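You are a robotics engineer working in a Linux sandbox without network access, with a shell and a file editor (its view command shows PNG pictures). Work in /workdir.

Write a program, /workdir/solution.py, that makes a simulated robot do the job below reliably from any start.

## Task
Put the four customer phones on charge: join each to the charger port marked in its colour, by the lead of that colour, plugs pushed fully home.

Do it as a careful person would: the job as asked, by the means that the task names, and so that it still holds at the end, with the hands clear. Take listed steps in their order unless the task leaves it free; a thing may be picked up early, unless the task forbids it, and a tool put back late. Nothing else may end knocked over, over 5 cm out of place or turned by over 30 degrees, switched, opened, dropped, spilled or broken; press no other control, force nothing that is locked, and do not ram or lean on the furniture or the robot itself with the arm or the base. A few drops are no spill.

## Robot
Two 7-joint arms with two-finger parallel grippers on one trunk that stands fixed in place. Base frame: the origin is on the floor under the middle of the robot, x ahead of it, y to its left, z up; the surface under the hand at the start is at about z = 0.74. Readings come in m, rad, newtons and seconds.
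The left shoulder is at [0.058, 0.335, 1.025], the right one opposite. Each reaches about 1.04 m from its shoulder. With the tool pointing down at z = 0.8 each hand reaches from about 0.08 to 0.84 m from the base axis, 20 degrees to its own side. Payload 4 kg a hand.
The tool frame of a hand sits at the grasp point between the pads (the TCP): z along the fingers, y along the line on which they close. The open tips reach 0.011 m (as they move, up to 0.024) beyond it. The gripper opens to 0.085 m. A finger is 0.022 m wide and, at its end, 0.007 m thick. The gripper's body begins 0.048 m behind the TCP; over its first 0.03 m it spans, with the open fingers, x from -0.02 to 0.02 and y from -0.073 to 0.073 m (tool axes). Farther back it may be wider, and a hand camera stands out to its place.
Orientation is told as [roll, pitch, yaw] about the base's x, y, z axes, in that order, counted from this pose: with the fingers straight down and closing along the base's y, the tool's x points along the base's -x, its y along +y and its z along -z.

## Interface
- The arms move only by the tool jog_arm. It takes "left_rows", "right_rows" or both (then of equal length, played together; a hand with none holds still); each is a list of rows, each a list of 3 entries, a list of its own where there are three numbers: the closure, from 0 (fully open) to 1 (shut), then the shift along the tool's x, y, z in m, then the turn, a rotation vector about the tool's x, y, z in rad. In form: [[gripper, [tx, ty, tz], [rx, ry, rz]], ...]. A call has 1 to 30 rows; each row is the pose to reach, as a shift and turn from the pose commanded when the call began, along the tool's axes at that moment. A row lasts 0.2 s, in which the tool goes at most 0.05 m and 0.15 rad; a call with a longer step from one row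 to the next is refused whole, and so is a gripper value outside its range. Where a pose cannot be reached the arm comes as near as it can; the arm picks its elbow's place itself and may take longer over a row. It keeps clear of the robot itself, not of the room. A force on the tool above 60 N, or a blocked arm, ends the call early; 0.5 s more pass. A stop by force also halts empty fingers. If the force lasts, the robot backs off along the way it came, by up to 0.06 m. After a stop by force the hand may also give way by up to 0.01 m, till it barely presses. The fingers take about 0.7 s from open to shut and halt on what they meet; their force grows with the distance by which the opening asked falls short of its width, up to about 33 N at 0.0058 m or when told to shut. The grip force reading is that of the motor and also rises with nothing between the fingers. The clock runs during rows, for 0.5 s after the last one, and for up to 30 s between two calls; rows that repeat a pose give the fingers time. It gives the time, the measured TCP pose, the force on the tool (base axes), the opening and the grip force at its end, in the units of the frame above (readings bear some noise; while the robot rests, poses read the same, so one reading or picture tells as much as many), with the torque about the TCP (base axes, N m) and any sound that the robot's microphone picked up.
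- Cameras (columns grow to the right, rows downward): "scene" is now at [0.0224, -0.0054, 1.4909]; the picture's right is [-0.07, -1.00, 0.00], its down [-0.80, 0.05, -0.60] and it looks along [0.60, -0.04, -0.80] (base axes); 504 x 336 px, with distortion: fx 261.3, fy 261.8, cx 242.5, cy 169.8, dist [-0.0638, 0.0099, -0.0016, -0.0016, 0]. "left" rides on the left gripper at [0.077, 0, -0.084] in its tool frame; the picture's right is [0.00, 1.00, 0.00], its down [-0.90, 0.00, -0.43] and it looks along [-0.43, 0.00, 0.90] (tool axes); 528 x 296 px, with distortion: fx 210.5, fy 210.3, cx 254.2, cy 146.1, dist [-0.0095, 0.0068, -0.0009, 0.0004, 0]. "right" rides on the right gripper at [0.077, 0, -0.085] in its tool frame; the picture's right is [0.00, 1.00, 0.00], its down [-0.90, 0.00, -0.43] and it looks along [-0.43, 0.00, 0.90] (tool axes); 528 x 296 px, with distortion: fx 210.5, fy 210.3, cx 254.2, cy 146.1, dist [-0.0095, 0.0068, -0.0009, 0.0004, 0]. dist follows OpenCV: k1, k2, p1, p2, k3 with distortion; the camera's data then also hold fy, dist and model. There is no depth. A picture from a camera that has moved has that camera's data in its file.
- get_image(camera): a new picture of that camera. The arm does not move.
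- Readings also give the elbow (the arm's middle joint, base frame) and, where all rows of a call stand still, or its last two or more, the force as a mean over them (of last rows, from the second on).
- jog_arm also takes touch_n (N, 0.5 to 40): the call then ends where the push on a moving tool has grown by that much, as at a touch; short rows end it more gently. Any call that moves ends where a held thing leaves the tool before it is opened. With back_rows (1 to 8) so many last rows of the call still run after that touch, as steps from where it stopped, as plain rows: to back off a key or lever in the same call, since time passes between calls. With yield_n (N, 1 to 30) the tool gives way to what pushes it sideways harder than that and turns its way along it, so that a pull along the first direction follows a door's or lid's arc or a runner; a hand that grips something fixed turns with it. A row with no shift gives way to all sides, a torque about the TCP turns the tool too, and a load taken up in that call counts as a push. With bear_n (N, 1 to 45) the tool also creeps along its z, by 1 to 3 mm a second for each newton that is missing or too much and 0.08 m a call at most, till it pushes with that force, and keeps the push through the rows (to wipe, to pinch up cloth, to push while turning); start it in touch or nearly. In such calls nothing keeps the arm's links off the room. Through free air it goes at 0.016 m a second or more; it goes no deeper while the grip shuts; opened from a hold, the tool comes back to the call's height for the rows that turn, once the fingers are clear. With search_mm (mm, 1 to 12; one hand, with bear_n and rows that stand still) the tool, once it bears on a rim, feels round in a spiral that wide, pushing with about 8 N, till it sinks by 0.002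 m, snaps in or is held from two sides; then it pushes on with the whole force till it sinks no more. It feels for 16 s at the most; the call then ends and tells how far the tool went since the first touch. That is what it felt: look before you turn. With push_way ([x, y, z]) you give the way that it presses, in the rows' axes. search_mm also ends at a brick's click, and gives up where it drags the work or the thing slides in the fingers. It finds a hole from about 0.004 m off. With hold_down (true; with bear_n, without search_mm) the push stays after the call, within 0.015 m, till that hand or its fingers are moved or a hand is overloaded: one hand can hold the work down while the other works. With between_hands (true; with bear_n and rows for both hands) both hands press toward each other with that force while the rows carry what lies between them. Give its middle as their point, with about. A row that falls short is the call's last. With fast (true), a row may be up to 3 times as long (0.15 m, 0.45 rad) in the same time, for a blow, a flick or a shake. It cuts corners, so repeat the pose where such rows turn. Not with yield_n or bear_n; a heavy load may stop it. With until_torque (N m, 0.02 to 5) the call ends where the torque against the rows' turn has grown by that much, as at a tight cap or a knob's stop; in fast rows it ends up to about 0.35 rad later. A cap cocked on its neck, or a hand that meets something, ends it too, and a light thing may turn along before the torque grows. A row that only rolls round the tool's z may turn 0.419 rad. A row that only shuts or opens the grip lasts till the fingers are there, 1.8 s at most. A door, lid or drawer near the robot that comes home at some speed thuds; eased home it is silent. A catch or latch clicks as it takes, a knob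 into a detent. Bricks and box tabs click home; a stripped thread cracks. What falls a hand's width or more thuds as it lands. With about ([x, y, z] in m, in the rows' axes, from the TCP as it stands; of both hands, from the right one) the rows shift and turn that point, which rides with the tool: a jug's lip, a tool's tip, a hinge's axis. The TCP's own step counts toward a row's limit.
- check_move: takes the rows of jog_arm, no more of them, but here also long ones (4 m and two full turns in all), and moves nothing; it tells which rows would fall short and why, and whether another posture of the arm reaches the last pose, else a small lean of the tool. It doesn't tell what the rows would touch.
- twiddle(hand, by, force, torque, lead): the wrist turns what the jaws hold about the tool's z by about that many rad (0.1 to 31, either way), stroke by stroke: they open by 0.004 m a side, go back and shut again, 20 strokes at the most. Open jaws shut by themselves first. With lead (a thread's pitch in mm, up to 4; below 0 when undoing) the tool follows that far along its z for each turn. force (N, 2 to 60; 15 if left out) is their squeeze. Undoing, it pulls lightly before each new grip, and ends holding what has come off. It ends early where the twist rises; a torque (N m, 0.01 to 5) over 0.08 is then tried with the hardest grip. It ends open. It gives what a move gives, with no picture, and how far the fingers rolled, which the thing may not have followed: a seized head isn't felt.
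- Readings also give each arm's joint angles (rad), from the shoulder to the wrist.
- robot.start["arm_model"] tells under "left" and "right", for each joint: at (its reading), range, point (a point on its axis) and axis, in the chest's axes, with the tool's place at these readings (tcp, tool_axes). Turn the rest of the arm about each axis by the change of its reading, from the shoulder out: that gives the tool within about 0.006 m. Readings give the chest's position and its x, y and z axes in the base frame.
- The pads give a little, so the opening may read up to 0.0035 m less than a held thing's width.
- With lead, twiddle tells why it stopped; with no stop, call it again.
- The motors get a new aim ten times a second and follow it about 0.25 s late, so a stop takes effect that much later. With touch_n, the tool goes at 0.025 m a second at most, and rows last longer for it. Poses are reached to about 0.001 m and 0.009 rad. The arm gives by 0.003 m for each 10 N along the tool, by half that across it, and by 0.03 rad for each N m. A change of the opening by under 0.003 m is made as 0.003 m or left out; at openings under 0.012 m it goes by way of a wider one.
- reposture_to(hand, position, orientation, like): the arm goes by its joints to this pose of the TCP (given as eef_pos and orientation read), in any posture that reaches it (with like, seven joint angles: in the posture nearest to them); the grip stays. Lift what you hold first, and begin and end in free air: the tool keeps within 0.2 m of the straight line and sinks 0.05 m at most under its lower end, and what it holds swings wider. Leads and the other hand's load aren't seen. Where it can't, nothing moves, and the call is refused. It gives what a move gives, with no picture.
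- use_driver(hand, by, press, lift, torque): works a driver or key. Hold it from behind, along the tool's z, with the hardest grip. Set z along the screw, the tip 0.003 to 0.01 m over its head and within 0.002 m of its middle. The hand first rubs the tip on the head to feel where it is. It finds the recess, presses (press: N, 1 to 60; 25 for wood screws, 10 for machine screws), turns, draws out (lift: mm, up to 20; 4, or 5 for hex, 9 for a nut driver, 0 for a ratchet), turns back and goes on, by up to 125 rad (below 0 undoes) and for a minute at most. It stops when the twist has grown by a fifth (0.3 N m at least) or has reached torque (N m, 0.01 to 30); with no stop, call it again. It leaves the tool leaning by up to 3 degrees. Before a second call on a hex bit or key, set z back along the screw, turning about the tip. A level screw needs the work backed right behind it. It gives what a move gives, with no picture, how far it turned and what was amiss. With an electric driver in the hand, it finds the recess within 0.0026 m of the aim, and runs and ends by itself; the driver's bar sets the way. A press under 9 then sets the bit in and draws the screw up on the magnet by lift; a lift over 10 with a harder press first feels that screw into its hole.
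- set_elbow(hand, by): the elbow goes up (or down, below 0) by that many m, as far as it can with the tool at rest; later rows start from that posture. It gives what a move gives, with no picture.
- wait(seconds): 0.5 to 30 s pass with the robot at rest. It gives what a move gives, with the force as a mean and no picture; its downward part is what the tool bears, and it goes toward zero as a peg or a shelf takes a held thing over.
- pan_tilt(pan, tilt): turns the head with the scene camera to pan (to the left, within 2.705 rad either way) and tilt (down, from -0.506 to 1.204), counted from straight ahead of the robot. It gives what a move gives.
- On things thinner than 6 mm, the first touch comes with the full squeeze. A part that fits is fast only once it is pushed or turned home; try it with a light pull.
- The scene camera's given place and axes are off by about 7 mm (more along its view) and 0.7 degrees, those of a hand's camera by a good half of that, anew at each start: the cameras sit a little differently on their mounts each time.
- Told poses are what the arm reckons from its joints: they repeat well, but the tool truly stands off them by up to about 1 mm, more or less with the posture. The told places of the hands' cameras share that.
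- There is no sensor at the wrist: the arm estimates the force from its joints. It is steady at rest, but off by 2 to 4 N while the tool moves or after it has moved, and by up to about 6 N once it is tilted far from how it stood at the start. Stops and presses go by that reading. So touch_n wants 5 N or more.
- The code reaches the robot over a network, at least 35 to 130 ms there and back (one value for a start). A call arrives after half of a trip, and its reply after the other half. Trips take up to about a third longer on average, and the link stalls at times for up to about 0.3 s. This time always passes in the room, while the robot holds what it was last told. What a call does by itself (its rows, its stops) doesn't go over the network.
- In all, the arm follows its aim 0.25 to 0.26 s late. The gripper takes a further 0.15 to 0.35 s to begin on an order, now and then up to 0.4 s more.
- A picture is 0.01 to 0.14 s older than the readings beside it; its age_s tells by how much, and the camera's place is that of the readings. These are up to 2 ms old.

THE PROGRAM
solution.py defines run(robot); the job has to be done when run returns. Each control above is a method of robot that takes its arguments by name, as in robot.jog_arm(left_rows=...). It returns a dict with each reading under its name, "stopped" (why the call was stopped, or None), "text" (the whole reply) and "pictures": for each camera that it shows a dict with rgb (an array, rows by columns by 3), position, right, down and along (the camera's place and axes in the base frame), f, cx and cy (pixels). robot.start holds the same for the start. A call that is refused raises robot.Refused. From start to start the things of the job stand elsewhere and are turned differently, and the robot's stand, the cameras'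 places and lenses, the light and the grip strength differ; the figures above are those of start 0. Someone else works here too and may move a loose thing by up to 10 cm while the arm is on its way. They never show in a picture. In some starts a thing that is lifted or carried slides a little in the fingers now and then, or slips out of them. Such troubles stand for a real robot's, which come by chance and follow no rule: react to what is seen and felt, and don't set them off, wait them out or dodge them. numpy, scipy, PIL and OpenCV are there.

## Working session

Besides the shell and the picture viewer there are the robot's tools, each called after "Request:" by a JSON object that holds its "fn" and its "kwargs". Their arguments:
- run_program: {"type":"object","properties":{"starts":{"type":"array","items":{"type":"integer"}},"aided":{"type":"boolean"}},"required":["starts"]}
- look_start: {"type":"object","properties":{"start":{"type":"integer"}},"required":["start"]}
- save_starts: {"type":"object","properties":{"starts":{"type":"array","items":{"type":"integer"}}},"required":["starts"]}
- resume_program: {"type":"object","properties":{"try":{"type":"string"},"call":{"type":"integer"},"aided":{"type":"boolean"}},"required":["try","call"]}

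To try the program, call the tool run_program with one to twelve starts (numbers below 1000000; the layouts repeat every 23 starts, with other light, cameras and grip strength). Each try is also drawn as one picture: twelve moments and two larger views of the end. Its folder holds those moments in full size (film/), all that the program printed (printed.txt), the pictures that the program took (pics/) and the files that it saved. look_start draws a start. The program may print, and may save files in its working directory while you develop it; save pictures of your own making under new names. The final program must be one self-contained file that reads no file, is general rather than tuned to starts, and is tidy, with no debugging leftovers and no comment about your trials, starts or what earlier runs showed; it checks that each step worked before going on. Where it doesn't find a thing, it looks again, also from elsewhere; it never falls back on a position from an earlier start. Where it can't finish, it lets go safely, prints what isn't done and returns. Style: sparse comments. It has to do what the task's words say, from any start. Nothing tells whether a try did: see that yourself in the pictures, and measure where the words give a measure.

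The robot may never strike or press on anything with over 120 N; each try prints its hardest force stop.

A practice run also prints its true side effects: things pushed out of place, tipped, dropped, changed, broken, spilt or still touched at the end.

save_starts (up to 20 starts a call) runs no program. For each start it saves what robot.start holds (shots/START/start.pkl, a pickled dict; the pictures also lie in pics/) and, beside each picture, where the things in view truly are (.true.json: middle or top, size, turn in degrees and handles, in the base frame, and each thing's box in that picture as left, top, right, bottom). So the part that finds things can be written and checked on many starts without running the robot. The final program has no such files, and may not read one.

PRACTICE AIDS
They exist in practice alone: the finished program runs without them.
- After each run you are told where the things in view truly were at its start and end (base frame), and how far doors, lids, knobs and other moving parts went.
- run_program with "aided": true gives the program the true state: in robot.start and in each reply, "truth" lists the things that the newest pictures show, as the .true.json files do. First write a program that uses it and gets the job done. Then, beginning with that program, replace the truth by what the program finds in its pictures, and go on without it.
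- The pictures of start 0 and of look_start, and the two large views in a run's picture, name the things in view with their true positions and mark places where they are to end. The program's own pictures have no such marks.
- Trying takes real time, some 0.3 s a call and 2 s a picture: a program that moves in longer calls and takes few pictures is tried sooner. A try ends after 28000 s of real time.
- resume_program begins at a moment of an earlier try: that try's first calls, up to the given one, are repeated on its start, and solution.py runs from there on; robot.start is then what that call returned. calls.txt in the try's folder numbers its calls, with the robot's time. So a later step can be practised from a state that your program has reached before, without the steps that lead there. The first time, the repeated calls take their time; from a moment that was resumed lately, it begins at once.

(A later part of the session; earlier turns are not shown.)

```bash
cd /workdir; cat src/b_view.py src/c_plug.py
```

```text
class View:
    """A hand camera's picture, with the pose of the camera and the amount of each colour in each pixel."""

    def __init__(self, picture, mount):
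        self.told_place = np.array(picture['position'], float)
        u, _, vt = np.linalg.svd(np.array([picture['right'], picture['down'], picture['along']], float).T)
        self.told_axes = u @ vt
        self.focal = np.array([picture['f'], picture.get('fy', picture['f'])])
        self.centre = np.array([picture['cx'], picture['cy']])
        self.dist = np.array(picture.get('dist', np.zeros(5)), float)
        self.remount(mount)
        rgb = self.balanced(picture['rgb'].astype(np.float32) / 255)
        hue, saturation, self.value = cv2.split(cv2.cvtColor(rgb, cv2.COLOR_RGB2HSV))
        self.vividness = saturation * self.value
        self.cover, self.chroma, self.hidden = {}, {}, {}
        for colour, (own_hue, own_saturation) in COLOURS.items():
            off = np.abs((hue - own_hue + 180) % 360 - 180)
            fit = np.clip((15 - off) / 5 if colour in ('red', 'yellow') else (32 - off) / 12, 0, 1)
            self.chroma[colour] = chroma = fit * self.vividness
            pure = fit * saturation / own_saturation * np.clip((self.vividness - 0.03) / 0.04, 0, 1)
            near_chroma, near_pure = (cv2.dilate(image, np.ones((5, 5))) for image in (chroma, pure))
            blend = chroma / (near_chroma + 1e-3) * np.clip((near_pure - 0.35) / 0.25, 0, 1)
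            self.cover[colour] = np.maximum(blend, np.clip((pure - 0.75) / 0.2, 0, 1) * (blend > 0.45))

    @staticmethod
    def balanced(rgb):
        gain = np.ones(3, np.float32)
        for limit in (0.35, 0.15, 0.1):
            top, low = (rgb * gain).max(2), (rgb * gain).min(2)
            grey = rgb[(top > 0.2) & (top < 0.95) & (top - low < limit * top)]
            if len(grey) > 500:
                gain = 1 / np.median(grey / grey.mean(1, keepdims=True), 0)
        return rgb * gain

    def foreign(self, colour):
        """Pixels where another lead may hide this one."""
        if colour not in self.hidden:
            cover = np.max([self.cover[other] for other in others(colour)], 0)
            self.hidden[colour] = ndimage.binary_dilation(cover > 0.4) & (self.cover[colour] < 0.6)
        return self.hidden[colour]

    def remount(self, mount):
        self.place = self.told_place + self.told_axes @ mount[:3]
        self.axes = self.told_axes @ Rotation.from_rotvec(mount[3:]).as_matrix()

    def pixel(self, points):
        q = (np.asarray(points, float) - self.place) @ self.axes
        depth = np.maximum(q[..., 2], 1e-3)
        x, y = np.clip(q[..., 0] / depth, -3, 3), np.clip(q[..., 1] / depth, -3, 3)
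        k1, k2, p1, p2, k3 = self.dist
        r2 = np.minimum(x * x + y * y, 3)
        gain = 1 + r2 * (k1 + r2 * (k2 + r2 * k3))
        return np.stack([x * gain + 2 * p1 * x * y + p2 * (r2 + 2 * x * x),
                         y * gain + 2 * p2 * x * y + p1 * (r2 + 2 * y * y)], -1) * self.focal + self.centre

    def shows(self, points, margin=4, below=0.08):
        """Whether points are in the picture and short of the part that the fingers reach into."""
        u, v = np.moveaxis(self.pixel(points), -1, 0)
        columns = self.value.shape[1]
        return (u > margin) & (u < columns - margin) & (v > margin) & (v < self.centre[1] + below * self.focal[1])

    def sample(self, image, points):
        uv = self.pixel(points).astype(np.float32)
        return cv2.remap(image, uv[..., 0], uv[..., 1], cv2.INTER_LINEAR)


def grid(origin, first, second, first_steps, second_steps):
    return origin + first_steps[:, None, None] * first + second_steps[None, :, None] * second


def blobs(mask):
    count, labels = cv2.connectedComponents(mask.astype(np.uint8))
    return [np.nonzero(labels == k) for k in range(1, count)]


def opened(mask, rows, columns):
    return cv2.morphologyEx(mask.astype(np.uint8), cv2.MORPH_OPEN, np.ones((rows, columns), np.uint8))


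def find_marks(view):
    """The charger's four colour marks: one blob of each colour, evenly spaced on a line."""
    plane = grid(np.array([0, 0, TABLE_Z + 0.03]), ahead(0), leftward(0),
                 np.arange(0.3, 0.95, 0.002), np.arange(-0.6, 0.6, 0.002))
    choices = []
    for colour in COLOURS:
        found = blobs(opened(view.sample(view.cover[colour], plane) > 0.5, 5, 9))
        choices.append([plane[b].mean(0) for b in found if 0.0003 < len(b[0]) * 0.002 ** 2 < 0.002][:8])
    best, least = None, 0.004
    for marks in itertools.product(*choices):
        row = np.array(sorted(marks, key=lambda p: p[1]))
        step = (row[3] - row[0]) / 3
        error = np.abs(row - row[0] - np.arange(4)[:, None] * step).max()
        if 0.04 < step[1] < 0.09 and error < least:
            best, least = dict(zip(COLOURS, marks)), error
    return best


def facing(points):
    """The heading that looks square at a row of points."""
    points = np.array(list(points))
    return -np.arctan(np.polyfit(points[:, 1], points[:, 0], 1)[0])


def find_phone(view, colour, middle, yaw):
    """Length and middle of the nearest long edge of that colour behind the charger."""
    plane = grid(np.array([*middle[:2], TABLE_Z + 0.057]), ahead(yaw), leftward(yaw),
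                 np.arange(0.025, 0.15, 0.001), np.arange(-0.3, 0.3, 0.001))
    edges = blobs(opened(view.sample(view.cover[colour], plane) > 0.6, 4, 35))
    if not edges:
        return 0, None
    rows, columns = min(edges, key=lambda b: b[0].min())
    return np.ptp(columns), plane[int(rows.mean()), (columns.min() + columns.max()) // 2]


def find_hole(view, colour, guess, yaw, within):
    """Middle and width of the dark opening in a coloured upright face near the guess, or None."""
    step = 0.00025
    plane = grid(guess, UP, leftward(yaw), np.arange(-within - 0.008, within + 0.008, step),
                 np.arange(-within - 0.03, within + 0.03, step))
    chroma, vividness = (ndimage.gaussian_filter(view.sample(image, plane), 1.5)
                         for image in (view.chroma[colour], view.vividness))
    face = ndimage.grey_closing(chroma, size=(1, int(0.024 / step)))
    dip = (face - vividness) / np.maximum(face, np.maximum(0.06, 0.6 * ndimage.maximum_filter(face, (17, 1))))
    off = np.abs(plane - guess).max(2)
    strength = ndimage.gaussian_filter(dip, (5, 8)) * np.clip(1.3 - off / within, 0, 1) ** 0.5
    peak = np.unravel_index(np.argmax(strength), dip.shape)
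    if strength[peak] < 0.2:
        return None
    level = 0.5 * ndimage.gaussian_filter(dip, 2)[peak]
    labels = ndimage.label(dip > level)[0]
    hole = np.nonzero(labels == labels[peak])
    height, width = np.ptp(hole[0]) * step, np.ptp(hole[1]) * step
    if not labels[peak] or not (0.002 < height < 0.011 and 0.003 < width < 0.019):
        return None
    return np.average(plane[hole], 0, dip[hole] - level), width


def find_fingertip(backlit, expected, outward):
    """Pixel of an open finger's inner corner, in a picture where only the fingers are dark."""
    u0, v0 = np.round(expected - 24).astype(int)
    patch = backlit[v0:v0 + 48, u0:u0 + 48]
    dark, bright = np.percentile(patch, [5, 70])
    ink = np.clip((bright - patch) / (bright - dark), 0, 1)
    finger = max(blobs(ink > 0.6), key=lambda b: len(b[0]))
    top = finger[0].min()
    inner = (outward * finger[1][finger[0] == top + 3]).min() * outward
    if bright < 2 * dark or not (6 < top < 38 and 8 < inner < 40):
        return None

    def edge(profile):
        level = (profile[:2].mean() + profile[-2:].mean()) / 2
        k = max(1, np.argmax(profile > level))
        return k - (profile[k] - level) / (profile[k] - profile[k - 1])

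    row = top - 5 + edge(ink[top - 5:top + 6, inner + outward * np.arange(2, 5)].mean(1))
    across = inner + outward * np.arange(-5, 6)
    column = np.interp(row + 5, range(top + 2, top + 9), [edge(ink[r, across]) for r in range(top + 2, top + 9)])
    return np.array([u0 + inner + outward * (column - 5), v0 + row])


def calibrate(views, guesses, yaw, fingertips):
    """Fits the camera's true mounting together with the ports' places. fingertips are as in the last view."""
    ports, mount = dict(guesses), np.zeros(6)
    backlit = np.sort([view.value for view in views], 0)[-2]
    for within in (0.015, 0.008, 0.005):
        tips = [(tip, find_fingertip(backlit, views[-1].pixel(tip), outward))
                for tip, outward in zip(fingertips, (1, -1))]
        tips = [(tip, uv) for tip, uv in tips if uv is not None]
        sightings = {key: [] for key in ports}
        for (key, place), view in itertools.product(ports.items(), views):
            if view.shows(place, 20, 0.35) and unit(place - view.place) @ ahead(yaw) > 0.45:
                hole = find_hole(view, key[0], place, yaw, within)
                if hole:
                    sightings[key].append((view, view.pixel(hole[0]), hole[1]))
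        keys = [key for key in ports if len(sightings[key]) >= 3]
        if len(keys) < 3:
            return None

        def misfit(x):
            for view in views:
                view.remount(x[:6])
            errors = [(view.pixel(x[6 + 3 * k:9 + 3 * k]) - uv) / 0.4
                      for k, key in enumerate(keys) for view, uv, _ in sightings[key]]
            errors += [(views[-1].pixel(tip) - uv) / 0.25 for tip, uv in tips]
            return np.concatenate(errors + [x[:3] / 0.008, x[3:6] / 0.014])

        x = np.concatenate([mount] + [ports[key] for key in keys])
        for loss, scale in (('soft_l1', 4), ('cauchy', 2)):
            x = least_squares(misfit, x, x_scale=0.001, loss=loss, f_scale=scale, max_nfev=40).x
        errors = np.abs(misfit(x))
        mount = x[:6]
        ports.update(zip(keys, x[6:].reshape(-1, 3)))
    widths = {key: np.median([width for _, _, width in sightings[key]]) for key in keys}
    return mount, {key: ports[key] for key in keys}, widths, np.median(errors)


CORNERS = np.array(list(itertools.product((-0.5, 0.5), repeat=3)))

ROUNDING = np.array([0.0004, 0.0005, 0.0012])
TAIL = np.array([(x, radius * np.cos(a), radius * np.sin(a))
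                 for x, radius in ((0, 0.0033), (-0.012, 0.0016)) for a in np.arange(8) * np.pi / 4])


class Plug:
    """A plug's body: pose is its middle, then roll, pitch and heading; the nose points along its x."""

    def __init__(self, colour, kind, pose, misfit=0.0):
        self.colour, self.kind, self.pose, self.misfit = colour, kind, np.array(pose, float), misfit
        self.shape, self.key = SHAPES[kind], (colour, ENDS[kind != 'wide'])
        self.name = f'{colour} cable' if kind == 'cable' else f'{colour} {kind} plug'
        self.place, self.yaw = self.pose[:3], wrap(self.pose[5])
        self.axes, self.on_edge = turned(*self.pose[3:]), abs(self.pose[3]) > np.pi / 4
        self.across, self.tall = self.shape[2:0:-1] if self.on_edge else self.shape[1:3]

    def point(self, forward, left=0.0):
        return self.place + np.multiply.outer(forward, self.axes[:, 0]) + np.multiply.outer(left, leftward(self.yaw))

    def outline(self, view, pixels):
        """Signed distance of pixels from the outline of the body, and from that of its tail."""
        distances = []
        for box in (CORNERS * (self.shape[:3] - ROUNDING), TAIL - [self.shape.length / 2, 0, 0]):
            uv = view.pixel(self.place + box @ self.axes.T)
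            uv = uv[cv2.convexHull(uv.astype(np.float32), returnPoints=False)[:, 0]]
            normal = (np.roll(uv, -1, 0) - uv) @ [[0, -1], [1, 0]]
            normal /= np.linalg.norm(normal, axis=1, keepdims=True) + 1e-9
            distances.append((pixels @ normal.T - (uv * normal).sum(1)).max(1))
        return distances

    def window(self, view, margin=0.004):
        """Pixels round the body, how much of the plug's colour they hold and how far they can be trusted."""
        scale = view.focal[0] / ((self.place - view.place) @ view.axes[:, 2])
        reach = np.arange(-int(0.035 * scale), int(0.035 * scale))
        pixels = np.stack(np.meshgrid(reach, reach), -1).reshape(-1, 2) + view.pixel(self.place).astype(int)
        pixels = pixels[((pixels >= 0) & (pixels < view.value.shape[::-1])).all(1)]
        pixels = pixels[self.outline(view, pixels)[0] < margin * scale + 1]
        u, v = pixels.T
        return pixels, view.cover[self.colour][v, u], 1.0 - view.foreign(self.colour)[v, u]

    def fitted(self, views, slack):
        """The pose that best explains the views; slack says how far each part of the pose may stray."""
        slack = np.array(slack)
        free = np.flatnonzero(slack)
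        x = np.zeros(len(free))

        def posed(x):
            pose = self.pose.copy()
            pose[free] += x * slack[free]
            return Plug(self.colour, self.kind, pose)

        def errors(x):
            trial = posed(x)
            drawn = [0.5 - 0.5 * np.tanh(np.minimum(*trial.outline(view, pixels)) / 1.5)
                     for view, pixels, _, _ in windows]
            return np.concatenate([(d - cover) * trust for d, (_, _, cover, trust) in zip(drawn, windows)] + [0.3 * x])

        for _ in range(2):
            windows = [(view, *posed(x).window(view)) for view in views]
            x = least_squares(errors, x, loss='soft_l1', f_scale=0.3, max_nfev=15, ftol=1e-3).x
        plug = posed(x)
        plug.misfit = np.sum(errors(x) ** 2) / max(1, sum((cover * trust).sum() for _, _, cover, trust in windows))
        return plug

    def lying(self, views, table_z, z_slack=0.0):
        """The best fit near this place of the plug lying flat or on its edge."""
        fits = []
        for roll in (0,) if self.kind == 'pin' else (0, np.pi / 2):
            z = table_z + (self.shape.width if roll else self.shape.height) / 2
            guess = Plug(self.colour, self.kind, [*self.place[:2], z, roll, 0, self.yaw])
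            fits.append(guess.fitted(views, [0.005, 0.005, z_slack, 0, 0, 0.2]))
        return min(fits, key=lambda plug: plug.misfit * (1 + 0.5 * plug.on_edge))

    def ends(self, view):
        """How far ahead of their expected places the body's front and back appear."""
        length, width, height, _ = self.shape
        steps, offsets = np.arange(-0.012, 0.012, 0.00025), []
        for sign, lefts in ((1, np.linspace(-1, 1, 5) * (width / 2 - 0.002)), (-1, np.array([-1, 1]) * (width / 2 - 0.0012))):
            edge = self.point(sign * length / 2) + sign * height / 2 * self.axes[:, 2]
            strip = view.sample(view.chroma[self.colour], grid(edge, sign * self.axes[:, 0], self.axes[:, 1], steps, lefts))
            fall = -np.gradient(ndimage.gaussian_filter1d(strip.mean(1), 3))
            weights = np.maximum(fall - fall.max() / 2, 0) * (np.abs(steps - steps[np.argmax(fall)]) < 0.003)
            offsets.append(sign * np.average(steps, weights=weights + 1e-9))
        return np.array(offsets)

    def crossed(self, view):
        """Whether another lead runs over the top of the body."""
        top = grid(self.place + self.tall / 2 * UP, self.axes[:, 0], leftward(self.yaw),
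                   np.linspace(-0.45, 0.3, 12) * self.shape.length, np.linspace(-0.45, 0.45, 11) * self.across)
        return max(view.sample(view.cover[other], top).mean() for other in others(self.colour)) > 0.07

    def showing(self, views):
        """How much of the back half of the body has its colour, in the better views."""
        spots = grid(self.place, self.axes[:, 0], self.axes[:, 1],
                     np.linspace(-0.4, 0, 5) * self.shape.length, np.linspace(-0.3, 0.3, 5) * self.shape.width)
        shares = []
        for view in views:
            clear = view.sample(1 - view.foreign(self.colour).astype(np.float32), spots)
            if view.shows(self.place, below=0.15) and clear.mean() > 0.3:
                shares.append(np.average(view.sample(view.cover[self.colour], spots), weights=clear))
        return np.median(shares) if shares else 0


class TableMap:
    """The table from above, a millimetre a cell, with the amount of each colour on it."""

    def __init__(self, views, station, table_z):
        self.views, self.station, self.table_z = views, station, table_z
        self.origin = np.array([*station.middle[:2], table_z + 0.003]) + station.axes @ [-0.3, -0.31, 0]
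        plane = grid(self.origin, station.axes[:, 0], station.axes[:, 1],
                     np.arange(380) * 0.001, np.arange(620) * 0.001)
        on_table = station.room(plane) > 0.002
        weights = [view.shows(plane) * on_table / np.linalg.norm(plane - view.place, axis=2) ** 4 for view in views]
        self.seen = sum(weights) > 0
        self.cover, self.anywhere = {}, {}
        for colour in COLOURS:
            layers = [view.sample(view.cover[colour], plane) for view in views]
            self.cover[colour] = sum(w * layer for w, layer in zip(weights, layers)) / (sum(weights) + 1e-9)
            self.anywhere[colour] = np.max([(w > 0) * layer for w, layer in zip(weights, layers)], 0) > 0.45

    def at(self, layer, points):
        cells = np.rint((points - self.origin) @ self.station.axes[:, :2] / 0.001).astype(int)
        return layer[np.clip(cells[..., 0], 0, layer.shape[0] - 1), np.clip(cells[..., 1], 0, layer.shape[1] - 1)]

    def places(self, cells):
        return self.origin + cells * 0.001 @ self.station.axes[:, :2].T

    def freedom(self, colours):
        """Distance from each cell to the nearest of these leads or to the end of the open table."""
        taken = np.any([~self.seen] + [self.anywhere[colour] for colour in colours], 0)
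        return ndimage.distance_transform_edt(opened(taken, 2, 2) == 0) * 0.001

    def filled(self, colours, spots):
        """Which spots hold one of these leads, as all the views of them agree."""
        shown = [view.shows(spots) for view in self.views]
        agreed = [np.min([np.where(mask, view.sample(view.cover[colour], spots), 1)
                          for view, mask in zip(self.views, shown)], 0) > 0.3 for colour in colours]
        return np.any(agreed, 0) & (np.sum(shown, 0) > 1)

    def overhead(self, plug, aside):
        """How much of the fingers' way down, at or beside a plug, is taken by other leads in the air."""
        half = plug.across / 2 + 0.012
        level = grid(plug.place + aside, ahead(plug.yaw), leftward(plug.yaw),
                     np.arange(-0.02, 0.0121, 0.002), np.arange(-half, half, 0.001)).reshape(-1, 3)
        heights = np.arange(plug.tall / 2 + 0.005, 0.06, 0.001)
        return self.filled(others(plug.colour), level + heights[:, None, None] * UP).any(0).mean()

    def runs_under(self, plug, colours):
        """Whether the cable behind a plug lies on the table beneath one of these leads."""
        level = grid(plug.place * [1, 1, 0] + (self.table_z + 0.002) * UP, ahead(plug.yaw), leftward(plug.yaw),
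                     np.arange(-0.09, -0.015, 0.001), np.arange(-0.04, 0.04, 0.001))
        cable = level[ndimage.binary_dilation(self.filled([plug.colour], level), np.ones((13, 3)))]
        heights = np.arange(0.005, 0.05, 0.001)
        return bool(colours and len(cable)) and self.filled(colours, cable + heights[:, None, None] * UP).any(0).sum() > 5

    def way_in(self, plug):
        """Where beside a plug to go down, so that no lead in the air comes between the fingers."""
        room = min(self.station.room(plug.place), 0.03) - 0.001
        choices = [reach * ahead(plug.yaw + turn) for reach in (0, 0.015, 0.03, 0.045)
                   for turn in np.radians([90, -90, 135, -135, 180, 45, -45])][6:]
        return min((aside for aside in choices if self.station.room(plug.place + aside) > room),
                   key=lambda aside: self.overhead(plug, aside) + 0.4 * np.linalg.norm(aside))

    def lies_on(self, upper, lower):
        """Whether one lead runs unbroken across another."""
        if upper == lower:
            return False
        mine, theirs = ((self.cover[a] > 0.35) & (self.cover[a] > self.cover[b])
                        for a, b in ((upper, lower), (lower, upper)))
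        near = [ndimage.distance_transform_edt(~mask) for mask in (mine, theirs)]
        zones, count = ndimage.label(np.maximum(*near) < 9)
        return any(len(blobs(theirs & (zones == k))) > len(blobs(mine & (zones == k))) > 0 for k in range(1, count + 1))

    def crowding(self, plug):
        """The share of the fingers' room at a plug that is taken by other things."""
        half = plug.shape.width / 2
        sides = np.arange(half + 0.001, half + 0.0125, 0.001)
        forward, left = np.meshgrid(np.arange(-0.015, 0.0085, 0.001), np.r_[-sides, -half / 2, 0, half / 2, sides])
        spots = plug.point(forward, left) * [1, 1, 0] + (self.table_z + 0.003) * UP
        taken = np.any([self.at(self.cover[colour], spots) > 0.4 for colour in others(plug.colour)], 0)
        taken |= (self.at(self.cover[plug.colour], spots) > 0.5) & (np.abs(left) > half + 0.004)
        return np.mean(taken | (self.station.room(spots) < 0.004))

    def candidates(self, colour, count=4):
        """Places and headings where a thin cable ends in a thick body."""
        cover = self.cover[colour]
        thick = ndimage.distance_transform_edt(cover > 0.4)[::2, ::2]
        places = self.places(np.argwhere((thick > 2.9) & (thick < 13)) * 2)
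        inside = [(x, y) for x in range(-10, 11, 4) for y in (-3, 0, 3)] + [(x, 0) for x in range(-26, -11, 2)]
        outside = ([(x, y) for x in (19, 22, 25) for y in range(-6, 7, 3)]
                   + [(x, y) for x in range(-12, 13, 6) for y in (-14, 14)]
                   + [(x, y) for x in (-20, -23, -26) for y in (-7, 7)])
        headings = np.radians(np.arange(0, 360, 8))
        scores = np.zeros((len(places), len(headings)))
        for k, yaw in enumerate(headings):
            for sign, spots in ((1, inside), (-1, outside)):
                offsets = np.array(spots) * 0.001 @ [ahead(yaw), leftward(yaw)]
                scores[:, k] += sign * self.at(cover, places[:, None] + offsets).mean(1)
        found = []
        while len(found) < count and scores.size and scores.max() > 0.35:
            i, k = np.unravel_index(np.argmax(scores), scores.shape)
            found.append((places[i], headings[k]))
            scores[np.linalg.norm(places - places[i], axis=1) < 0.016] = 0
        return found

    def plugs(self, colour, kinds, seated):
        """The loose plugs of one lead, apart from those seated at the given places."""
        trials = []
        for place, yaw in self.candidates(colour) if kinds else ():
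            views = sorted((view for view in self.views if view.shows(place, 12)),
                           key=lambda view: np.linalg.norm(view.place - place))[:3]
            trials += [Plug(colour, kind, [*place, 0, 0, yaw]).lying(views, self.table_z, 0.001) for kind in kinds if views]
        found = {}
        for plug in sorted(trials, key=lambda plug: plug.misfit):
            if (plug.misfit < 0.12 and plug.kind not in found and plug.place[2] < self.table_z + 0.013
                    and all(np.linalg.norm(plug.place - other.place) > 0.009 for other in found.values())
                    and all(np.linalg.norm(plug.place - place) > 0.018 for place in seated)):
                found[plug.kind] = plug
        return list(found.values())

    def cable(self, colour):
        """A stretch of a lead's cable that lies in the open and far from its plugs."""
        mask = self.cover[colour] > 0.55
        plugs = ndimage.distance_transform_edt(mask) > 3.5
        places, room = self.places(np.argwhere(mask)), self.freedom(others(colour))[mask]
        worth = np.minimum(room, 0.025) + 0.0002 * np.minimum(ndimage.distance_transform_edt(~plugs)[mask], 120)
        for k in np.argsort(-worth)[::5]:
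            near = places[np.linalg.norm(places - places[k], axis=1) < 0.015]
            if len(near) > 40 and room[k] > 0.008:
                spread, axes = np.linalg.eigh(np.cov(near[:, :2].T))
                if spread[0] < 0.002 ** 2:
                    return Plug(colour, 'cable', [*places[k, :2], self.table_z + 0.0015, 0, 0, np.arctan(axes[1, 1] / axes[0, 1])])


class Station:
    """Where the charger and the phones' shelf stand. Its own axes start at the middle of the charger's face."""

    def __init__(self, ports):
        sockets = [ports[colour, 'charger'] for colour in COLOURS]
        self.middle, self.yaw = np.mean(sockets, 0), facing(sockets)
        self.axes = turned(yaw=self.yaw)
        self.left = {key: self.local(port)[1] for key, port in ports.items()}
        self.blocks = []
        for end, ledge, margin in (('charger', 0, 0.044), ('phone', 0.012, 0.05)):
            x, y, _ = self.local(np.array([ports[colour, end] for colour in COLOURS]))
            self.blocks.append((x.min() - ledge, y.min() - margin, y.max() + margin))

    def local(self, points):
        return np.moveaxis((points - self.middle) @ self.axes, -1, 0)

    def spots(self, backs, lefts):
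        return grid(self.middle, -self.axes[:, 0], self.axes[:, 1], backs, lefts)

    def room(self, points):
        """How far points on the table are from the charger and the shelf."""
        x, y, _ = self.local(points)
        return np.min([np.max([front - x, right - y, y - left], 0) for front, right, left in self.blocks], 0)

    def clearance(self, colour, points):
        """How far points on the table are from lying under the loop that a lead makes between its ports."""
        x, y, _ = self.local(points)
        right, left = sorted(self.left[key] for key in both_ends(colour))
        return np.max([-0.1 - x, right - y, y - left], 0)

    def overhung(self, colour):
        """The leads whose charger ports this lead will hang over."""
        return [other for other in others(colour) if abs(self.left[colour, 'phone'] - self.left[other, 'charger']) < 0.025]
```

```bash
cd /workdir; cat src/z_dev.py; cat brief.sh; cat maps.py; ls runs | tail -12; ./brief.sh runs/028_start9 600 1100
```

```text
import pickle as _pk
np.set_printoptions(precision=1, suppress=True, linewidth=200)
_OFF = dict(wide=-.0005, small=.001, pin=-.003); _truth = {}; _log = []; _last = []
_look = Hand.look
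def _look2(self):
    r = self.rig.robot.get_image(camera=self.side)
    for t in r.get('truth') or []: _truth[t['name']] = t
    v = View(r['pictures'][self.side], self.mount); v.pic = r['pictures'][self.side]; _last[:] = [v]
    return v
Hand.look = _look2
def _true(c, k):
    t = _truth.get(f'{c} {k} plug')
    if not t: return None
    yaw = np.radians(t['yaw'] + 90); p = Plug(c, k, [*t['centre'], 0, np.radians(90 - t['tilt']), yaw])
    return Plug(c, k, [*p.point(_OFF[k]), *p.pose[3:]])
def _diff(a, b):
    if a is None or b is None: return '-'
    return '%s p%.0f' % ((a.place - b.place) @ turned(yaw=b.yaw) * 1000, np.degrees(a.pose[4] - b.pose[4]))
import builtins as _b
def print(*a, **k):
    if k or ' end' in str(a[0])[:9] or 'not done' in str(a[0]): _b.print(*a, **k)
    if not k: _b.print('  !!', *a, file=_full, flush=True)
_full = open('full.txt', 'w')
def _p(*a): print(*a, file=_full, flush=True)
def _dev(self, tag, *a):
    t = '%4.0f %s' % (self.rig.reading['time_s'], tag); now = self.rig.reading['time_s']
    if tag == 'ready': _p(t, [(round(float(h.table_z), 4), h.ports['red', 'charger'] * 1000) for h in self.hands], self.kinds['red', 'phone'])
    if tag == 'park':
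        J = [np.array(self.rig.reading[h.side + '_joint angles']) for h in self.hands]
        if max(np.abs(j - POSTURE).max() for j in J) > 0.9: _p(t, *J)
    if tag == 'survey':
        table = self.table
        _log.append(dict(tag=tag, t=now, pics=[cv2.imencode('.png', v.pic['rgb'])[1] for v in table.views], cams=[{k: x for k, x in v.pic.items() if k != 'rgb'} for v in table.views], mounts=[h.mount for h in self.hands], ports=self.hands[0].ports, kinds=self.kinds, seated=set(self.seated), table_z=table.table_z, truth=dict(_truth)))
        sh = {k: self.at_home(k).showing(table.views) for k in self.kinds}
        _p(t, 'showing in %.2f out %.2f' % (min([v for k, v in sh.items() if k in self.seated] + [1]), max([v for k, v in sh.items() if k not in self.seated] + [0])),
           'missing', [k for k in self.kinds if k not in self.seated and k not in self.plugs])
        im = np.full(table.seen.shape + (3,), 90.) + 60 * table.seen[..., None]
        for c, bgr in dict(red=(0, 0, 255), yellow=(0, 255, 255), green=(0, 200, 0), blue=(255, 60, 0)).items():
            w = table.cover[c][..., None]; im = im * (1 - w) + w * np.array(bgr)
        im = im.astype(np.uint8)
        for p in self.plugs.values():
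            q = [tuple(((x - table.origin) @ table.station.axes[:, :2] * 1000).astype(int)[::-1].tolist()) for x in (p.place, p.point(.025))]
            cv2.line(im, *q, (0, 0, 0), 1)
        cv2.imwrite('map%04d.png' % now, im[::-1, ::-1][40:-40])
    if tag == 'choose':
        colour, blockers, plug = a
        _p(t, colour, *([plug.kind, self.station.local(plug.place)[:2] * 1000, 'yaw %.0f' % np.degrees(plug.yaw), 'edge' if plug.pose[3] else '', 'crowd %.2f' % self.table.crowding(plug)] if plug else ['-']), {k: v for k, v in blockers.items() if v})
    if tag == 'approach':
        o = self.table.overhead(a[1], np.zeros(3))
        if o > 0: _p(t, 'overhead %.3f' % o, 'aside', a[2] * 1000, '%.3f' % self.table.overhead(a[1], a[2]))
    if tag in ('lay', 'set_down'): _p(t, a[0].side, self.station.local(a[1])[:2] * 1000)
    if tag == 'hover':
        hand, plug = a; tr = _true(plug.colour, plug.kind)
        _p(t, hand.side, plug.name, 'mis %.3f' % plug.misfit, 'edge' if plug.on_edge else '', 'true', _diff(tr, plug))
    if tag == 'gripped' and not a[1].firm: _p(t, 'LOOSE gap %.1f' % (a[0].gap * 1000))
    if tag in ('lifted', 'staged'):
        hand, g = a[:2]; v = _last[0]; e = g.plug_at(hand.place, hand.angles); tr = _true(e.colour, e.kind)
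        _p(t, 'gap %.1f' % (hand.gap * 1000), 'true', _diff(tr, e), 'ends', e.ends(v) * 1000)
        _log.append(dict(tag=tag, t=now, pics=[cv2.imencode('.png', v.pic['rgb'])[1]], cams=[{k: x for k, x in v.pic.items() if k != 'rgb'}], mounts=[hand.mount], e=(e.colour, e.kind, e.pose), tr=tr and tr.pose))
    if tag == 'pushed':
        hand, g = a[:2]
        if hand.trace: _p('    ', 'SNAP' if a[2] else 'NOSNAP', g.plug.name, hand.side, ' '.join('%.1f/%.0f' % (d[0] * 1000 - 5, -f[0]) for d, f in hand.trace), '| end', hand.trace[-1][0] * 1000, hand.trace[-1][1])
    if tag == 'end':
        print(t, 'todo', set(self.kinds) - self.seated, 'steps', sum(self.steps.values()), 'drops', _drops); _pk.dump(_log, open('log.pkl', 'wb'))
Job.dev = _dev
_jog = Rig.jog
def _jog2(self, rows, **o):
    import traceback
    n = len(self.sounds); s = _jog(self, rows, **o); h = list(rows)[0]
    if (s and 'touch_n' not in o) or (s and np.linalg.norm(h.force) > 30) or any('snap' not in x for x in self.sounds[n:]):
        _p('%4.0f STOP' % self.reading['time_s'], h.side, h.place * 1000, h.force, 'gap %.1f' % (h.gap * 1000), s, self.sounds[n:], [f.name for f in traceback.extract_stack()[-5:-1]])
    return s
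Rig.jog = _jog2

DROP = 0.08
_drops = []; _rng = []
_move = Hand.move
def _move2(self, place, angles=None, speed=0.22, within=None):
    if not _rng: _rng.append(np.random.default_rng(int(abs(self.rig.robot.start['left_eef_pos'][0]) * 1e6) + int(self.rig.robot.start['pictures']['left']['rgb'].sum())))
    if self.opening == 0 and self.gap > 0.002 and _rng[0].random() < DROP:
        f = _rng[0].random(); a = self.angles if angles is None else np.array(angles)
        _move(self, self.place + f * (place - self.place), self.angles + f * (a - self.angles), speed)
        _drops.append(int(self.rig.reading['time_s'])); _p('%4.0f DROP' % self.rig.reading['time_s'], self.place * 1000)
        self.open(0.024); self.rig.jog({self: self.still(3)})
        raise Trouble('dropped for the test')
    return _move(self, place, angles, speed, within)
Hand.move = _move2
#!/bin/bash
# brief.sh run [from] [to]
awk -v a=${2:-0} -v b=${3:-99999} '{ if ($1 ~ /^[0-9]+$/) t=$1; if (t>=a && t<=b) print }' $1/full.txt | grep -v -E "ready" | sed -E 's/the commanded pose is now the measured one//; s/ +/ /g; s/ missing \[\]//; s/ \{\}$//' | cut -c1-190
import sys,glob
from tools import *
d=sys.argv[1]; fs=sorted(glob.glob(d+'/map*.png'))
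if len(sys.argv)>2: fs=fs[int(sys.argv[2]):int(sys.argv[3])]
sheet(fs,'v/a.png',cols=3,s=0.75,rot=False)
026_start5
026_start8
027_start10
027_start11
027_start12
027_start14
027_start15
027_start19
028_start1
028_start13
028_start6
028_start9
 608 survey showing in 0.94 out 0.00
 608 choose green small [-73.5 204.3] yaw 7 crowd 0.00
 615 hover left green small plug mis 0.015 true [-0.2 -0.4 -0. ] p0
 623 lifted gap 12.0 true [-0.1 0.1 -0. ] p0 ends [-0.9 1.7]
 623 lay left [-75. 255.]
 631 set_down left [-75. 205.]
 653 survey showing in 0.94 out 0.00
 653 choose green small [-73.1 204.9] yaw 6 crowd 0.00
 661 hover left green small plug mis 0.017 true [-0.3 0.2 -0. ] p0
 669 lifted gap 12.0 true [-1. -0.3 1. ] p0 ends [-1.4 1. ]
 669 lay left [-75. 255.]
 678 set_down left [-75. 205.]
 700 survey showing in 0.95 out 0.00
 700 choose green small [-74.8 204.2] yaw 5 crowd 0.00
 708 hover left green small plug mis 0.016 true [ 0.1 0.1 -0. ] p0
 714 lifted gap 12.0 true [-0.2 0.4 0.3] p0 ends [-1.1 1.3]
 714 lay left [-85. 255.]
 723 set_down left [-85. 205.]
 724 DROP [586.8 234.7 927.3]
 725 STOP left [586.7 235.6 927.5] [0.3 1.2 4.5] gap 23.5 None ['heard: thud'] ['lay_down', 'set_down', '_move2', 'open']
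 !! dropped for the test
 742 survey showing in 0.89 out 0.00
 742 choose green small [-95.9 253.3] yaw 15 edge crowd 0.08
 749 hover left green small plug mis 0.061 edge true [0.1 0.7 3.6] p21
 753 gripped LOOSE gap 7.1
 755 lifted gap 7.1 true [0.1 1.2 3.4] p20 ends [-9.2 -0.3]
 755 lay left [-105. 255.]
 756 DROP [551.3 247.4 883.8]
 758 STOP left [551.2 247.4 882.6] [-0.7 0.3 2.7] gap 23.9 None ['heard: thud'] ['lay_down', 'hang_and_lower', '_move2', 'open']
 !! dropped for the test
 772 survey showing in 0.94 out 0.00
 772 choose green wide [-108.1 274.8] yaw 44 edge crowd 0.17
 780 hover left green wide plug mis 0.033 edge true [1.8 0.8 0.2] p0
 785 gripped LOOSE gap 8.4
 787 lifted gap 8.4 true [ 1.8 -0.2 -0.4] p0 ends [-10.8 2.2]
 787 lay left [-85. 205.]
 794 DROP [ 586.7 224.7 1054.7]
 795 STOP left [ 586.7 224.8 1054.7] [0.5 0.4 4.1] gap 24.4 None ['heard: thud'] ['lay_down', 'hang_and_lower', '_move2', 'open']
 !! dropped for the test
 813 survey showing in 0.93 out 0.00
 813 choose green wide [-44.1 164.6] yaw -165 crowd 0.00
 827 hover right green wide plug mis 0.010 true [-0.2 -0.3 -0.4] p0
 833 lifted gap 16.0 true [-0.4 -0. 0.2] p0 ends [-0.5 1.1]
 833 lay right [-75. 195.]
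 837 STOP right [604.5 161.4 891.2] [-0.8 -1.4 1.4] gap 16.0 refused: row 1 steps farther than a row can; nothing moved [] ['hang_and_lower', '_move2', 'move', 'move']
 !! the right hand was stopped: refused: row 1 steps farther than a row can; nothing moved
 867 survey showing in 0.89 out 0.00
 867 choose green wide [-49.7 159.6] yaw -151 crowd 0.00
 881 hover right green wide plug mis 0.012 true [-0.7 -0.4 -0.4] p0
 887 DROP [600.1 157. 792.6]
 !! dropped for the test
 908 survey showing in 0.94 out 0.00
 908 choose green small [-76.1 235.1] yaw -162 crowd 0.00
 922 hover right green small plug mis 0.010 true [-1. -0.4 -0.6] p0
 929 lifted gap 12.0 true [-0.8 -0.2 -0.6] p0 ends [-1.4 0.2]
 929 lay right [-75. 255.]
 932 STOP right [573. 233.3 875.1] [0.2 1.7 2.5] gap 12.0 refused: row 1 steps farther than a row can; nothing moved [] ['hang_and_lower', '_move2', 'move', 'move']
 !! the right hand was stopped: refused: row 1 steps farther than a row can; nothing moved
 960 survey showing in 0.93 out 0.00
 960 choose green small [-87.4 233.5] yaw -142 crowd 0.00
 974 hover right green small plug mis 0.011 true [ 0.4 0.7 -0.6] p0
 981 lifted gap 12.0 true [-0.3 0.4 0.4] p0 ends [-0.5 0.4]
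 981 lay right [-75. 255.]
 984 STOP right [565.7 230.4 878.3] [-0.3 -0.5 0. ] gap 12.0 refused: row 1 steps farther than a row can; nothing moved [] ['hang_and_lower', '_move2', 'move', 'move']
 !! the right hand was stopped: refused: row 1 steps farther than a row can; nothing moved
1012 survey showing in 0.87 out 0.00
 !! not done: the green lead is not known to be home in the charger
 !! not done: the green lead is not known to be home in the phone
 !! 1012 end todo {('green', 'phone'), ('green', 'charger')} steps 20 drops [413, 723, 756, 794, 886]
```

```bash
cd /workdir; ./brief.sh runs/028_start9 0 610; ls runs/028_start9/map*; python maps.py runs/028_start9 10 22
```

```text
 59 survey showing in 1.00 out 0.03
 95 survey showing in 1.00 out 0.08
 95 choose red wide [-105. 107.9] yaw 33 crowd 0.00 {'yellow': ['blue']}
 106 hover left red wide plug mis 0.008 true [-0.9 -0.1 0.2] p0
 112 lifted gap 16.0 true [-0.6 -0. 0.1] p0 ends [-1.3 0.7]
 112 lay left [ -75. -119.]
 128 staged gap 16.0 true [-0.5 0.5 0.7] p0 ends [-1.4 0.5]
 SNAP red wide plug left -2.1/2 0.8/1 3.3/3 5.1/4 5.6/8 6.9/12 10.8/10 | end [15.8 -0.3 -0.2] [-10. 2.7 0.2]
 153 survey showing in 0.95 out 0.04
 153 choose red small [ -81.9 -134.1] yaw -46 crowd 0.00 {'yellow': ['blue']}
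 164 hover left red small plug mis 0.011 true [0.3 0.6 0.9] p1
 172 lifted gap 12.0 true [0.1 0.6 0.7] p1 ends [0. 2.8]
 178 staged gap 12.0 true [0.6 0.5 1.3] p1 ends [0.9 2.4]
 SNAP red small plug left -1.8/1 -0.4/5 0.9/10 1.2/13 2.6/16 2.8/22 6.5/21 | end [11.5 0.3 0.2] [-21. 2.6 1.8]
 203 survey showing in 0.95 out 0.02
 203 choose blue wide [ -48.4 -163.8] yaw 14 crowd 0.00 {'yellow': ['blue']}
 212 hover right blue wide plug mis 0.008 true [-0.3 -0.6 -0.4] p0
 219 lifted gap 16.0 true [-1. 0.2 -0.3] p0 ends [-0.3 1.5]
 219 lay right [-90. 23.6]
 234 staged gap 16.0 true [-1. -0.5 -0.5] p0 ends [-0.1 1.5]
 SNAP blue wide plug right -1.6/1 1.5/2 3.5/4 4.5/7 6.4/10 6.8/13 10.1/11 | end [15.1 0.3 -0.3] [-10.8 -0.5 -1.7]
 257 survey showing in 0.95 out 0.02
 257 choose blue pin [-91.4 0.3] yaw -32 crowd 0.00
 267 hover left blue pin plug mis 0.008 true [ 0.2 0.1 -0.3] p0
 273 lifted gap 9.2 true [ 0.4 -0.2 0.4] p0 ends [-1.8 1.8]
 277 staged gap 8.8 true [ 0.4 -0.3 -0.1] p-0 ends [-1.2 3.8]
 SNAP blue pin plug left -2.1/1 0.9/-0 3.0/2 6.8/2 8.2/5 9.7/7 12.4/6 | end [17.4 0.4 0.1] [-6.5 2. 1.3]
 300 survey showing in 0.95 out 0.06
 300 choose yellow wide [-80.6 -34.3] yaw -4 crowd 0.00
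 309 hover right yellow wide plug mis 0.008 true [-1.3 -0.7 -0.4] p0
 316 lifted gap 16.0 true [-0.8 0.2 0.4] p-0 ends [-0.4 1.5]
 316 lay right [ -75. -100.8]
 329 staged gap 16.0 true [-1.6 -0.7 0.9] p0 ends [0.1 1.5]
 SNAP yellow wide plug right -1.7/-3 1.0/-1 2.4/1 2.7/6 4.6/9 6.2/9 6.3/14 10.1/14 | end [15.1 -0.7 -0.3] [-14.5 -2.5 3.5]
 353 survey showing in 0.94 out 0.08
 353 choose yellow pin [-68.1 -99.2] yaw -14 crowd 0.00
 361 hover right yellow pin plug mis 0.007 true [-0.9 -0.9 -0.9] p0
 368 lifted gap 8.8 true [-0.8 -0.4 -0.4] p0 ends [-1.1 1.1]
 371 staged gap 8.8 true [-0.7 -0.5 -0. ] p0 ends [-0.4 1.5]
 SNAP yellow pin plug right -2.0/-0 1.0/1 3.2/4 4.9/7 7.8/9 8.8/14 9.5/17 10.5/21 13.8/20 | end [18.8 -0.5 0.3] [-19.6 -4.5 3.9]
 398 survey showing in 0.94 out 0.00
 398 choose green wide [-50.3 199.1] yaw 10 crowd 0.00
 405 hover left green wide plug mis 0.006 true [ 0.1 -0.2 0.2] p0
 413 DROP [598.7 198.6 782.8]
 !! dropped for the test
 430 survey showing in 0.93 out 0.00
 430 choose green small [-39.7 148.7] yaw 10 crowd 0.00
 439 hover left green small plug mis 0.011 true [ 0.3 -0.1 -0. ] p0
 445 lifted gap 12.0 true [ 0.2 -0.3 0.6] p0 ends [-0.6 1.9]
 445 lay left [-75. 250.]
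 455 set_down left [-75. 200.]
 476 survey showing in 0.93 out 0.00
 476 choose green small [-71.2 198.9] yaw 5 crowd 0.00
 484 hover left green small plug mis 0.013 true [ 0.5 -0.1 -0. ] p0
 490 lifted gap 12.0 true [-0.2 0.2 0.7] p0 ends [-0.9 1.4]
 490 lay left [-85. 255.]
 499 set_down left [-85. 205.]
 520 survey showing in 0.94 out 0.00
 520 choose green small [-83.4 204.2] yaw 6 crowd 0.00
 527 hover left green small plug mis 0.013 true [-0.3 -0. -0. ] p0
 534 lifted gap 12.0 true [-0.6 -0.2 0.1] p0 ends [-1.9 0.5]
 534 lay left [-75. 255.]
 542 set_down left [-75. 205.]
 564 survey showing in 0.94 out 0.00
 564 choose green small [-73.6 204.2] yaw 6 crowd 0.00
 571 hover left green small plug mis 0.013 true [ 0.1 0.2 -0. ] p0
 578 lifted gap 12.0 true [0.1 0.5 0.6] p0 ends [-2.2 0.7]
 578 lay left [-75. 255.]
 586 set_down left [-75. 205.]
 608 survey showing in 0.94 out 0.00
 608 choose green small [-73.5 204.3] yaw 7 crowd 0.00
runs/028_start9/map0059.png
runs/028_start9/map0095.png
runs/028_start9/map0153.png
runs/028_start9/map0203.png
runs/028_start9/map0257.png
runs/028_start9/map0300.png
runs/028_start9/map0352.png
runs/028_start9/map0397.png
runs/028_start9/map0429.png
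runs/028_start9/map0476.png
runs/028_start9/map0520.png
runs/028_start9/map0563.png
runs/028_start9/map0607.png
runs/028_start9/map0653.png
runs/028_start9/map0699.png
runs/028_start9/map0741.png
runs/028_start9/map0772.png
runs/028_start9/map0812.png
runs/028_start9/map0867.png
runs/028_start9/map0908.png
runs/028_start9/map0960.png
runs/028_start9/map1012.png
```

View /workdir/v/a.png

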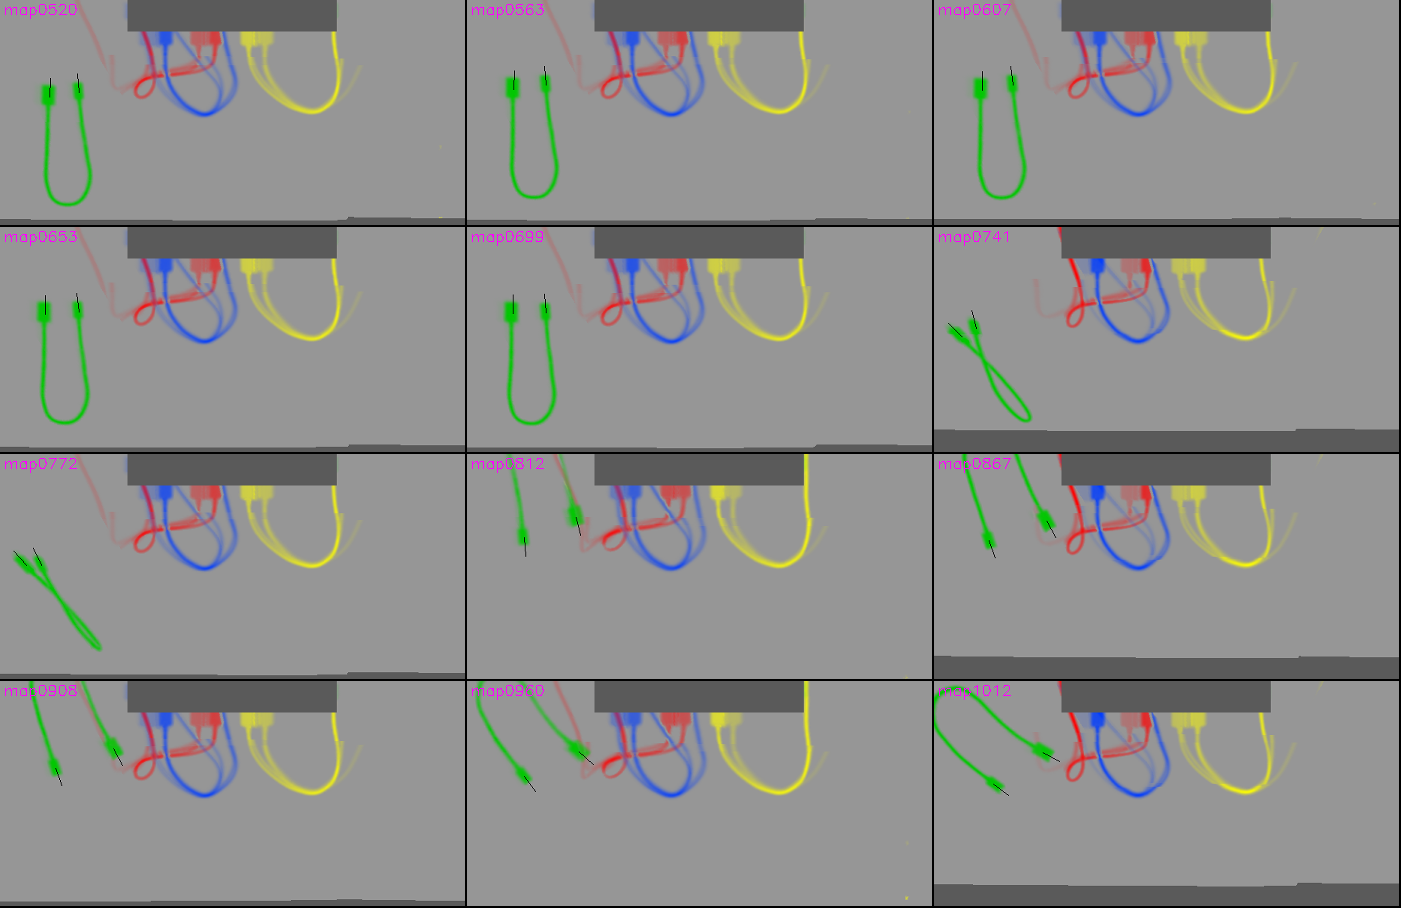

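```bash
cd /workdir; ./brief.sh runs/028_start1 | grep -v -E "survey|hover|lifted|staged" | cut -c1-150; python maps.py runs/028_start1 1 25
```

```text
 97 choose red wide [-102.1 89.9] yaw -0 crowd 0.00 {'yellow': ['blue']}
 114 lay left [-75. -99.]
 SNAP red wide plug left -2.6/-0 0.4/1 0.9/5 2.6/8 4.1/11 5.3/14 8.1/13 | end [13.1 0.7 0.3] [-12.8 2.4 5.6]
 153 choose red small [-66.3 -79.9] yaw -6 crowd 0.00 {'yellow': ['blue']}
 SNAP red small plug left -2.3/0 0.6/3 1.3/8 3.4/11 7.0/10 | end [12. 1. -0.1] [-9.9 2.3 3.9]
 200 choose blue wide [-117.9 -158. ] yaw -16 crowd 0.00 {'yellow': ['blue']}
 215 lay right [-95. 34.]
 SNAP blue wide plug right -2.6/2 0.3/1 1.1/5 2.5/8 3.5/12 4.8/15 5.0/19 5.4/21 9.3/18 | end [14.3 -0.1 -1.1] [-17.8 -1.9 5.2]
 258 choose blue pin [-97.8 3.8] yaw -40 crowd 0.19
 258 approach overhead 0.050 aside [-1.3 14.9 0. ] 0.000
 SNAP blue pin plug left -1.8/-0 1.1/-0 3.4/2 4.7/6 7.4/5 8.5/9 9.3/13 9.7/17 10.9/21 12.3/23 13.6/24 18.5/21 | end [23.5 0.7 -1.2] [-20.9 1.1 -1. ]
 309 choose yellow wide [-104. -14.] yaw -11 crowd 0.00
 325 lay right [ -75. -101.]
 SNAP yellow wide plug right -0.9/0 1.5/2 3.0/4 3.9/8 5.5/12 6.2/16 10.9/14 | end [15.9 0.5 -0.3] [-14.5 -1. 2.4]
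 364 choose yellow pin [-59.3 -92.2] yaw -6 crowd 0.00
 379 DROP [589.1 -89.8 808.6]
 !! dropped for the test
 395 choose yellow pin [-48.4 -99.4] yaw -13 crowd 0.00
 410 DROP [600.9 -96.4 787.8]
 !! dropped for the test
 427 choose yellow pin [ -44.4 -110.9] yaw -20 crowd 0.00
 446 STOP right [624.5 -29.5 782.5] [-0.6 0.5 1.9] gap 15.8 None ['heard: pop'] ['begin_again', 'unplug', 'push', 'shift']
 450 lay right [-135. -101.]
 455 DROP [ 543.8 -65.9 1114.7]
 456 STOP right [ 543.9 -65.8 1114.7] [-1.2 -1.2 -0.4] gap 24.1 None ['heard: thud'] ['deliver', 'hang_and_lower', '_move2', 'open']
 !! dropped for the test
 473 choose yellow -
 !! no loose plug of the yellow lead is in sight
 485 choose yellow -
 !! no loose plug of the yellow lead is in sight
 498 choose yellow -
 512 lay right [-75. -65.]
 524 DROP [528.8 -65.1 841.4]
 !! dropped for the test
 541 choose yellow wide [-99.8 -73.5] yaw -109 crowd 0.00
 560 lay right [-105. -101.]
 SNAP yellow wide plug right -1.6/-1 0.5/0 3.3/4 4.7/7 5.1/10 6.7/13 10.5/13 | end [15.5 -0.5 0.4] [-12.6 -0.4 9.4]
 602 choose yellow pin [ -86.3 -120.1] yaw -51 crowd 0.00
 SNAP yellow pin plug right -2.1/1 1.3/-0 3.8/3 5.3/6 8.5/7 9.5/11 9.9/16 10.0/19 10.8/25 11.6/31 13.1/31 18.4/26 | end [23.4 0.7 -1.1] [-25.7 -2.4 7.
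 653 choose green wide [-89.5 214.8] yaw 32 crowd 0.00
 667 lay left [-125. -164.]
 671 DROP [ 562.9 210.1 1114.5]
 672 STOP left [ 562.9 209.9 1114.5] [-0.7 3.9 2.7] gap 24.1 None ['heard: thud'] ['deliver', 'hang_and_lower', '_move2', 'open']
 !! dropped for the test
 690 choose green wide [-56.8 247.9] yaw -74 crowd 0.00
 !! the green wide plug is out of reach
 703 choose green small [-118.2 212.5] yaw -77 crowd 0.00
 723 lay right [-105. 255.]
 727 set_down right [-105. 205.]
 751 choose green small [-102. 204.1] yaw -1 crowd 0.00
 766 lay left [-75. 255.]
 775 set_down left [-75. 205.]
 796 choose green small [-71.1 202.8] yaw 5 crowd 0.00
 809 DROP [576.5 204. 787.3]
 !! dropped for the test
 825 choose green wide [-75.7 253.7] yaw 4 crowd 0.00
 !! the green cable could not be gripped
 859 choose green wide [-70.7 253.3] yaw 9 crowd 0.00
 873 lay left [-135. -164.]
 884 DROP [ 538.9 -142.9 1114.8]
 885 STOP left [ 539.1 -142.7 1114.9] [-0.7 4.1 4. ] gap 24.1 None ['heard: thud'] ['deliver', 'hang_and_lower', '_move2', 'open']
 !! dropped for the test
 902 choose green small [-150.1 -143.3] yaw -73 edge crowd 0.19
 !! the green small plug could not be gripped
 941 choose green wide [-140.5 -127.2] yaw -42 crowd 0.16
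 958 gripped LOOSE gap 15.8
 960 lay right [-115. -240.]
 970 set_down right [-115. -190.]
 971 DROP [ 559.3 -218.3 928. ]
 972 STOP right [ 559.3 -218.3 928. ] [ 0.7 -1.6 0.2] gap 24.5 None ['heard: thud'] ['lay_down', 'set_down', '_move2', 'open']
 !! dropped for the test
 990 choose green wide [ -64.5 -232.9] yaw 56 crowd 0.00
1005 lay right [-135. -164.]
 SNAP green wide plug right -2.1/-0 0.9/0 3.1/5 4.6/8 5.9/12 9.4/10 | end [14.4 0.8 0.5] [-10.5 -0.9 3.4]
1042 choose green small [-130.4 -150.1] yaw -113 crowd 0.00
1057 STOP right [624.9 -92.8 782.4] [ 0.1 -2. -0.2] gap 15.8 None ['heard: pop'] ['begin_again', 'unplug', 'push', 'shift']
1062 lay right [-125. -164.]
 SNAP green wide plug right -2.0/2 0.6/1 2.4/4 3.9/8 6.6/7 9.0/10 | end [14. 0.1 0.5] [-10. -3.1 7.1]
1098 choose green small [-116.5 -87.9] yaw -44 crowd 0.00
1098 approach overhead 0.086 aside [-0.4 30. 0. ] 0.000
 SNAP green small plug right -2.0/-1 0.7/2 1.8/6 3.4/10 5.3/11 7.6/13 | end [12.6 0.6 0.1] [-13.2 -1.3 4.6]
 !! all four phones are on charge
 !! 1140 end todo set() steps 25 drops [378, 410, 455, 523, 671, 809, 883, 971]
```

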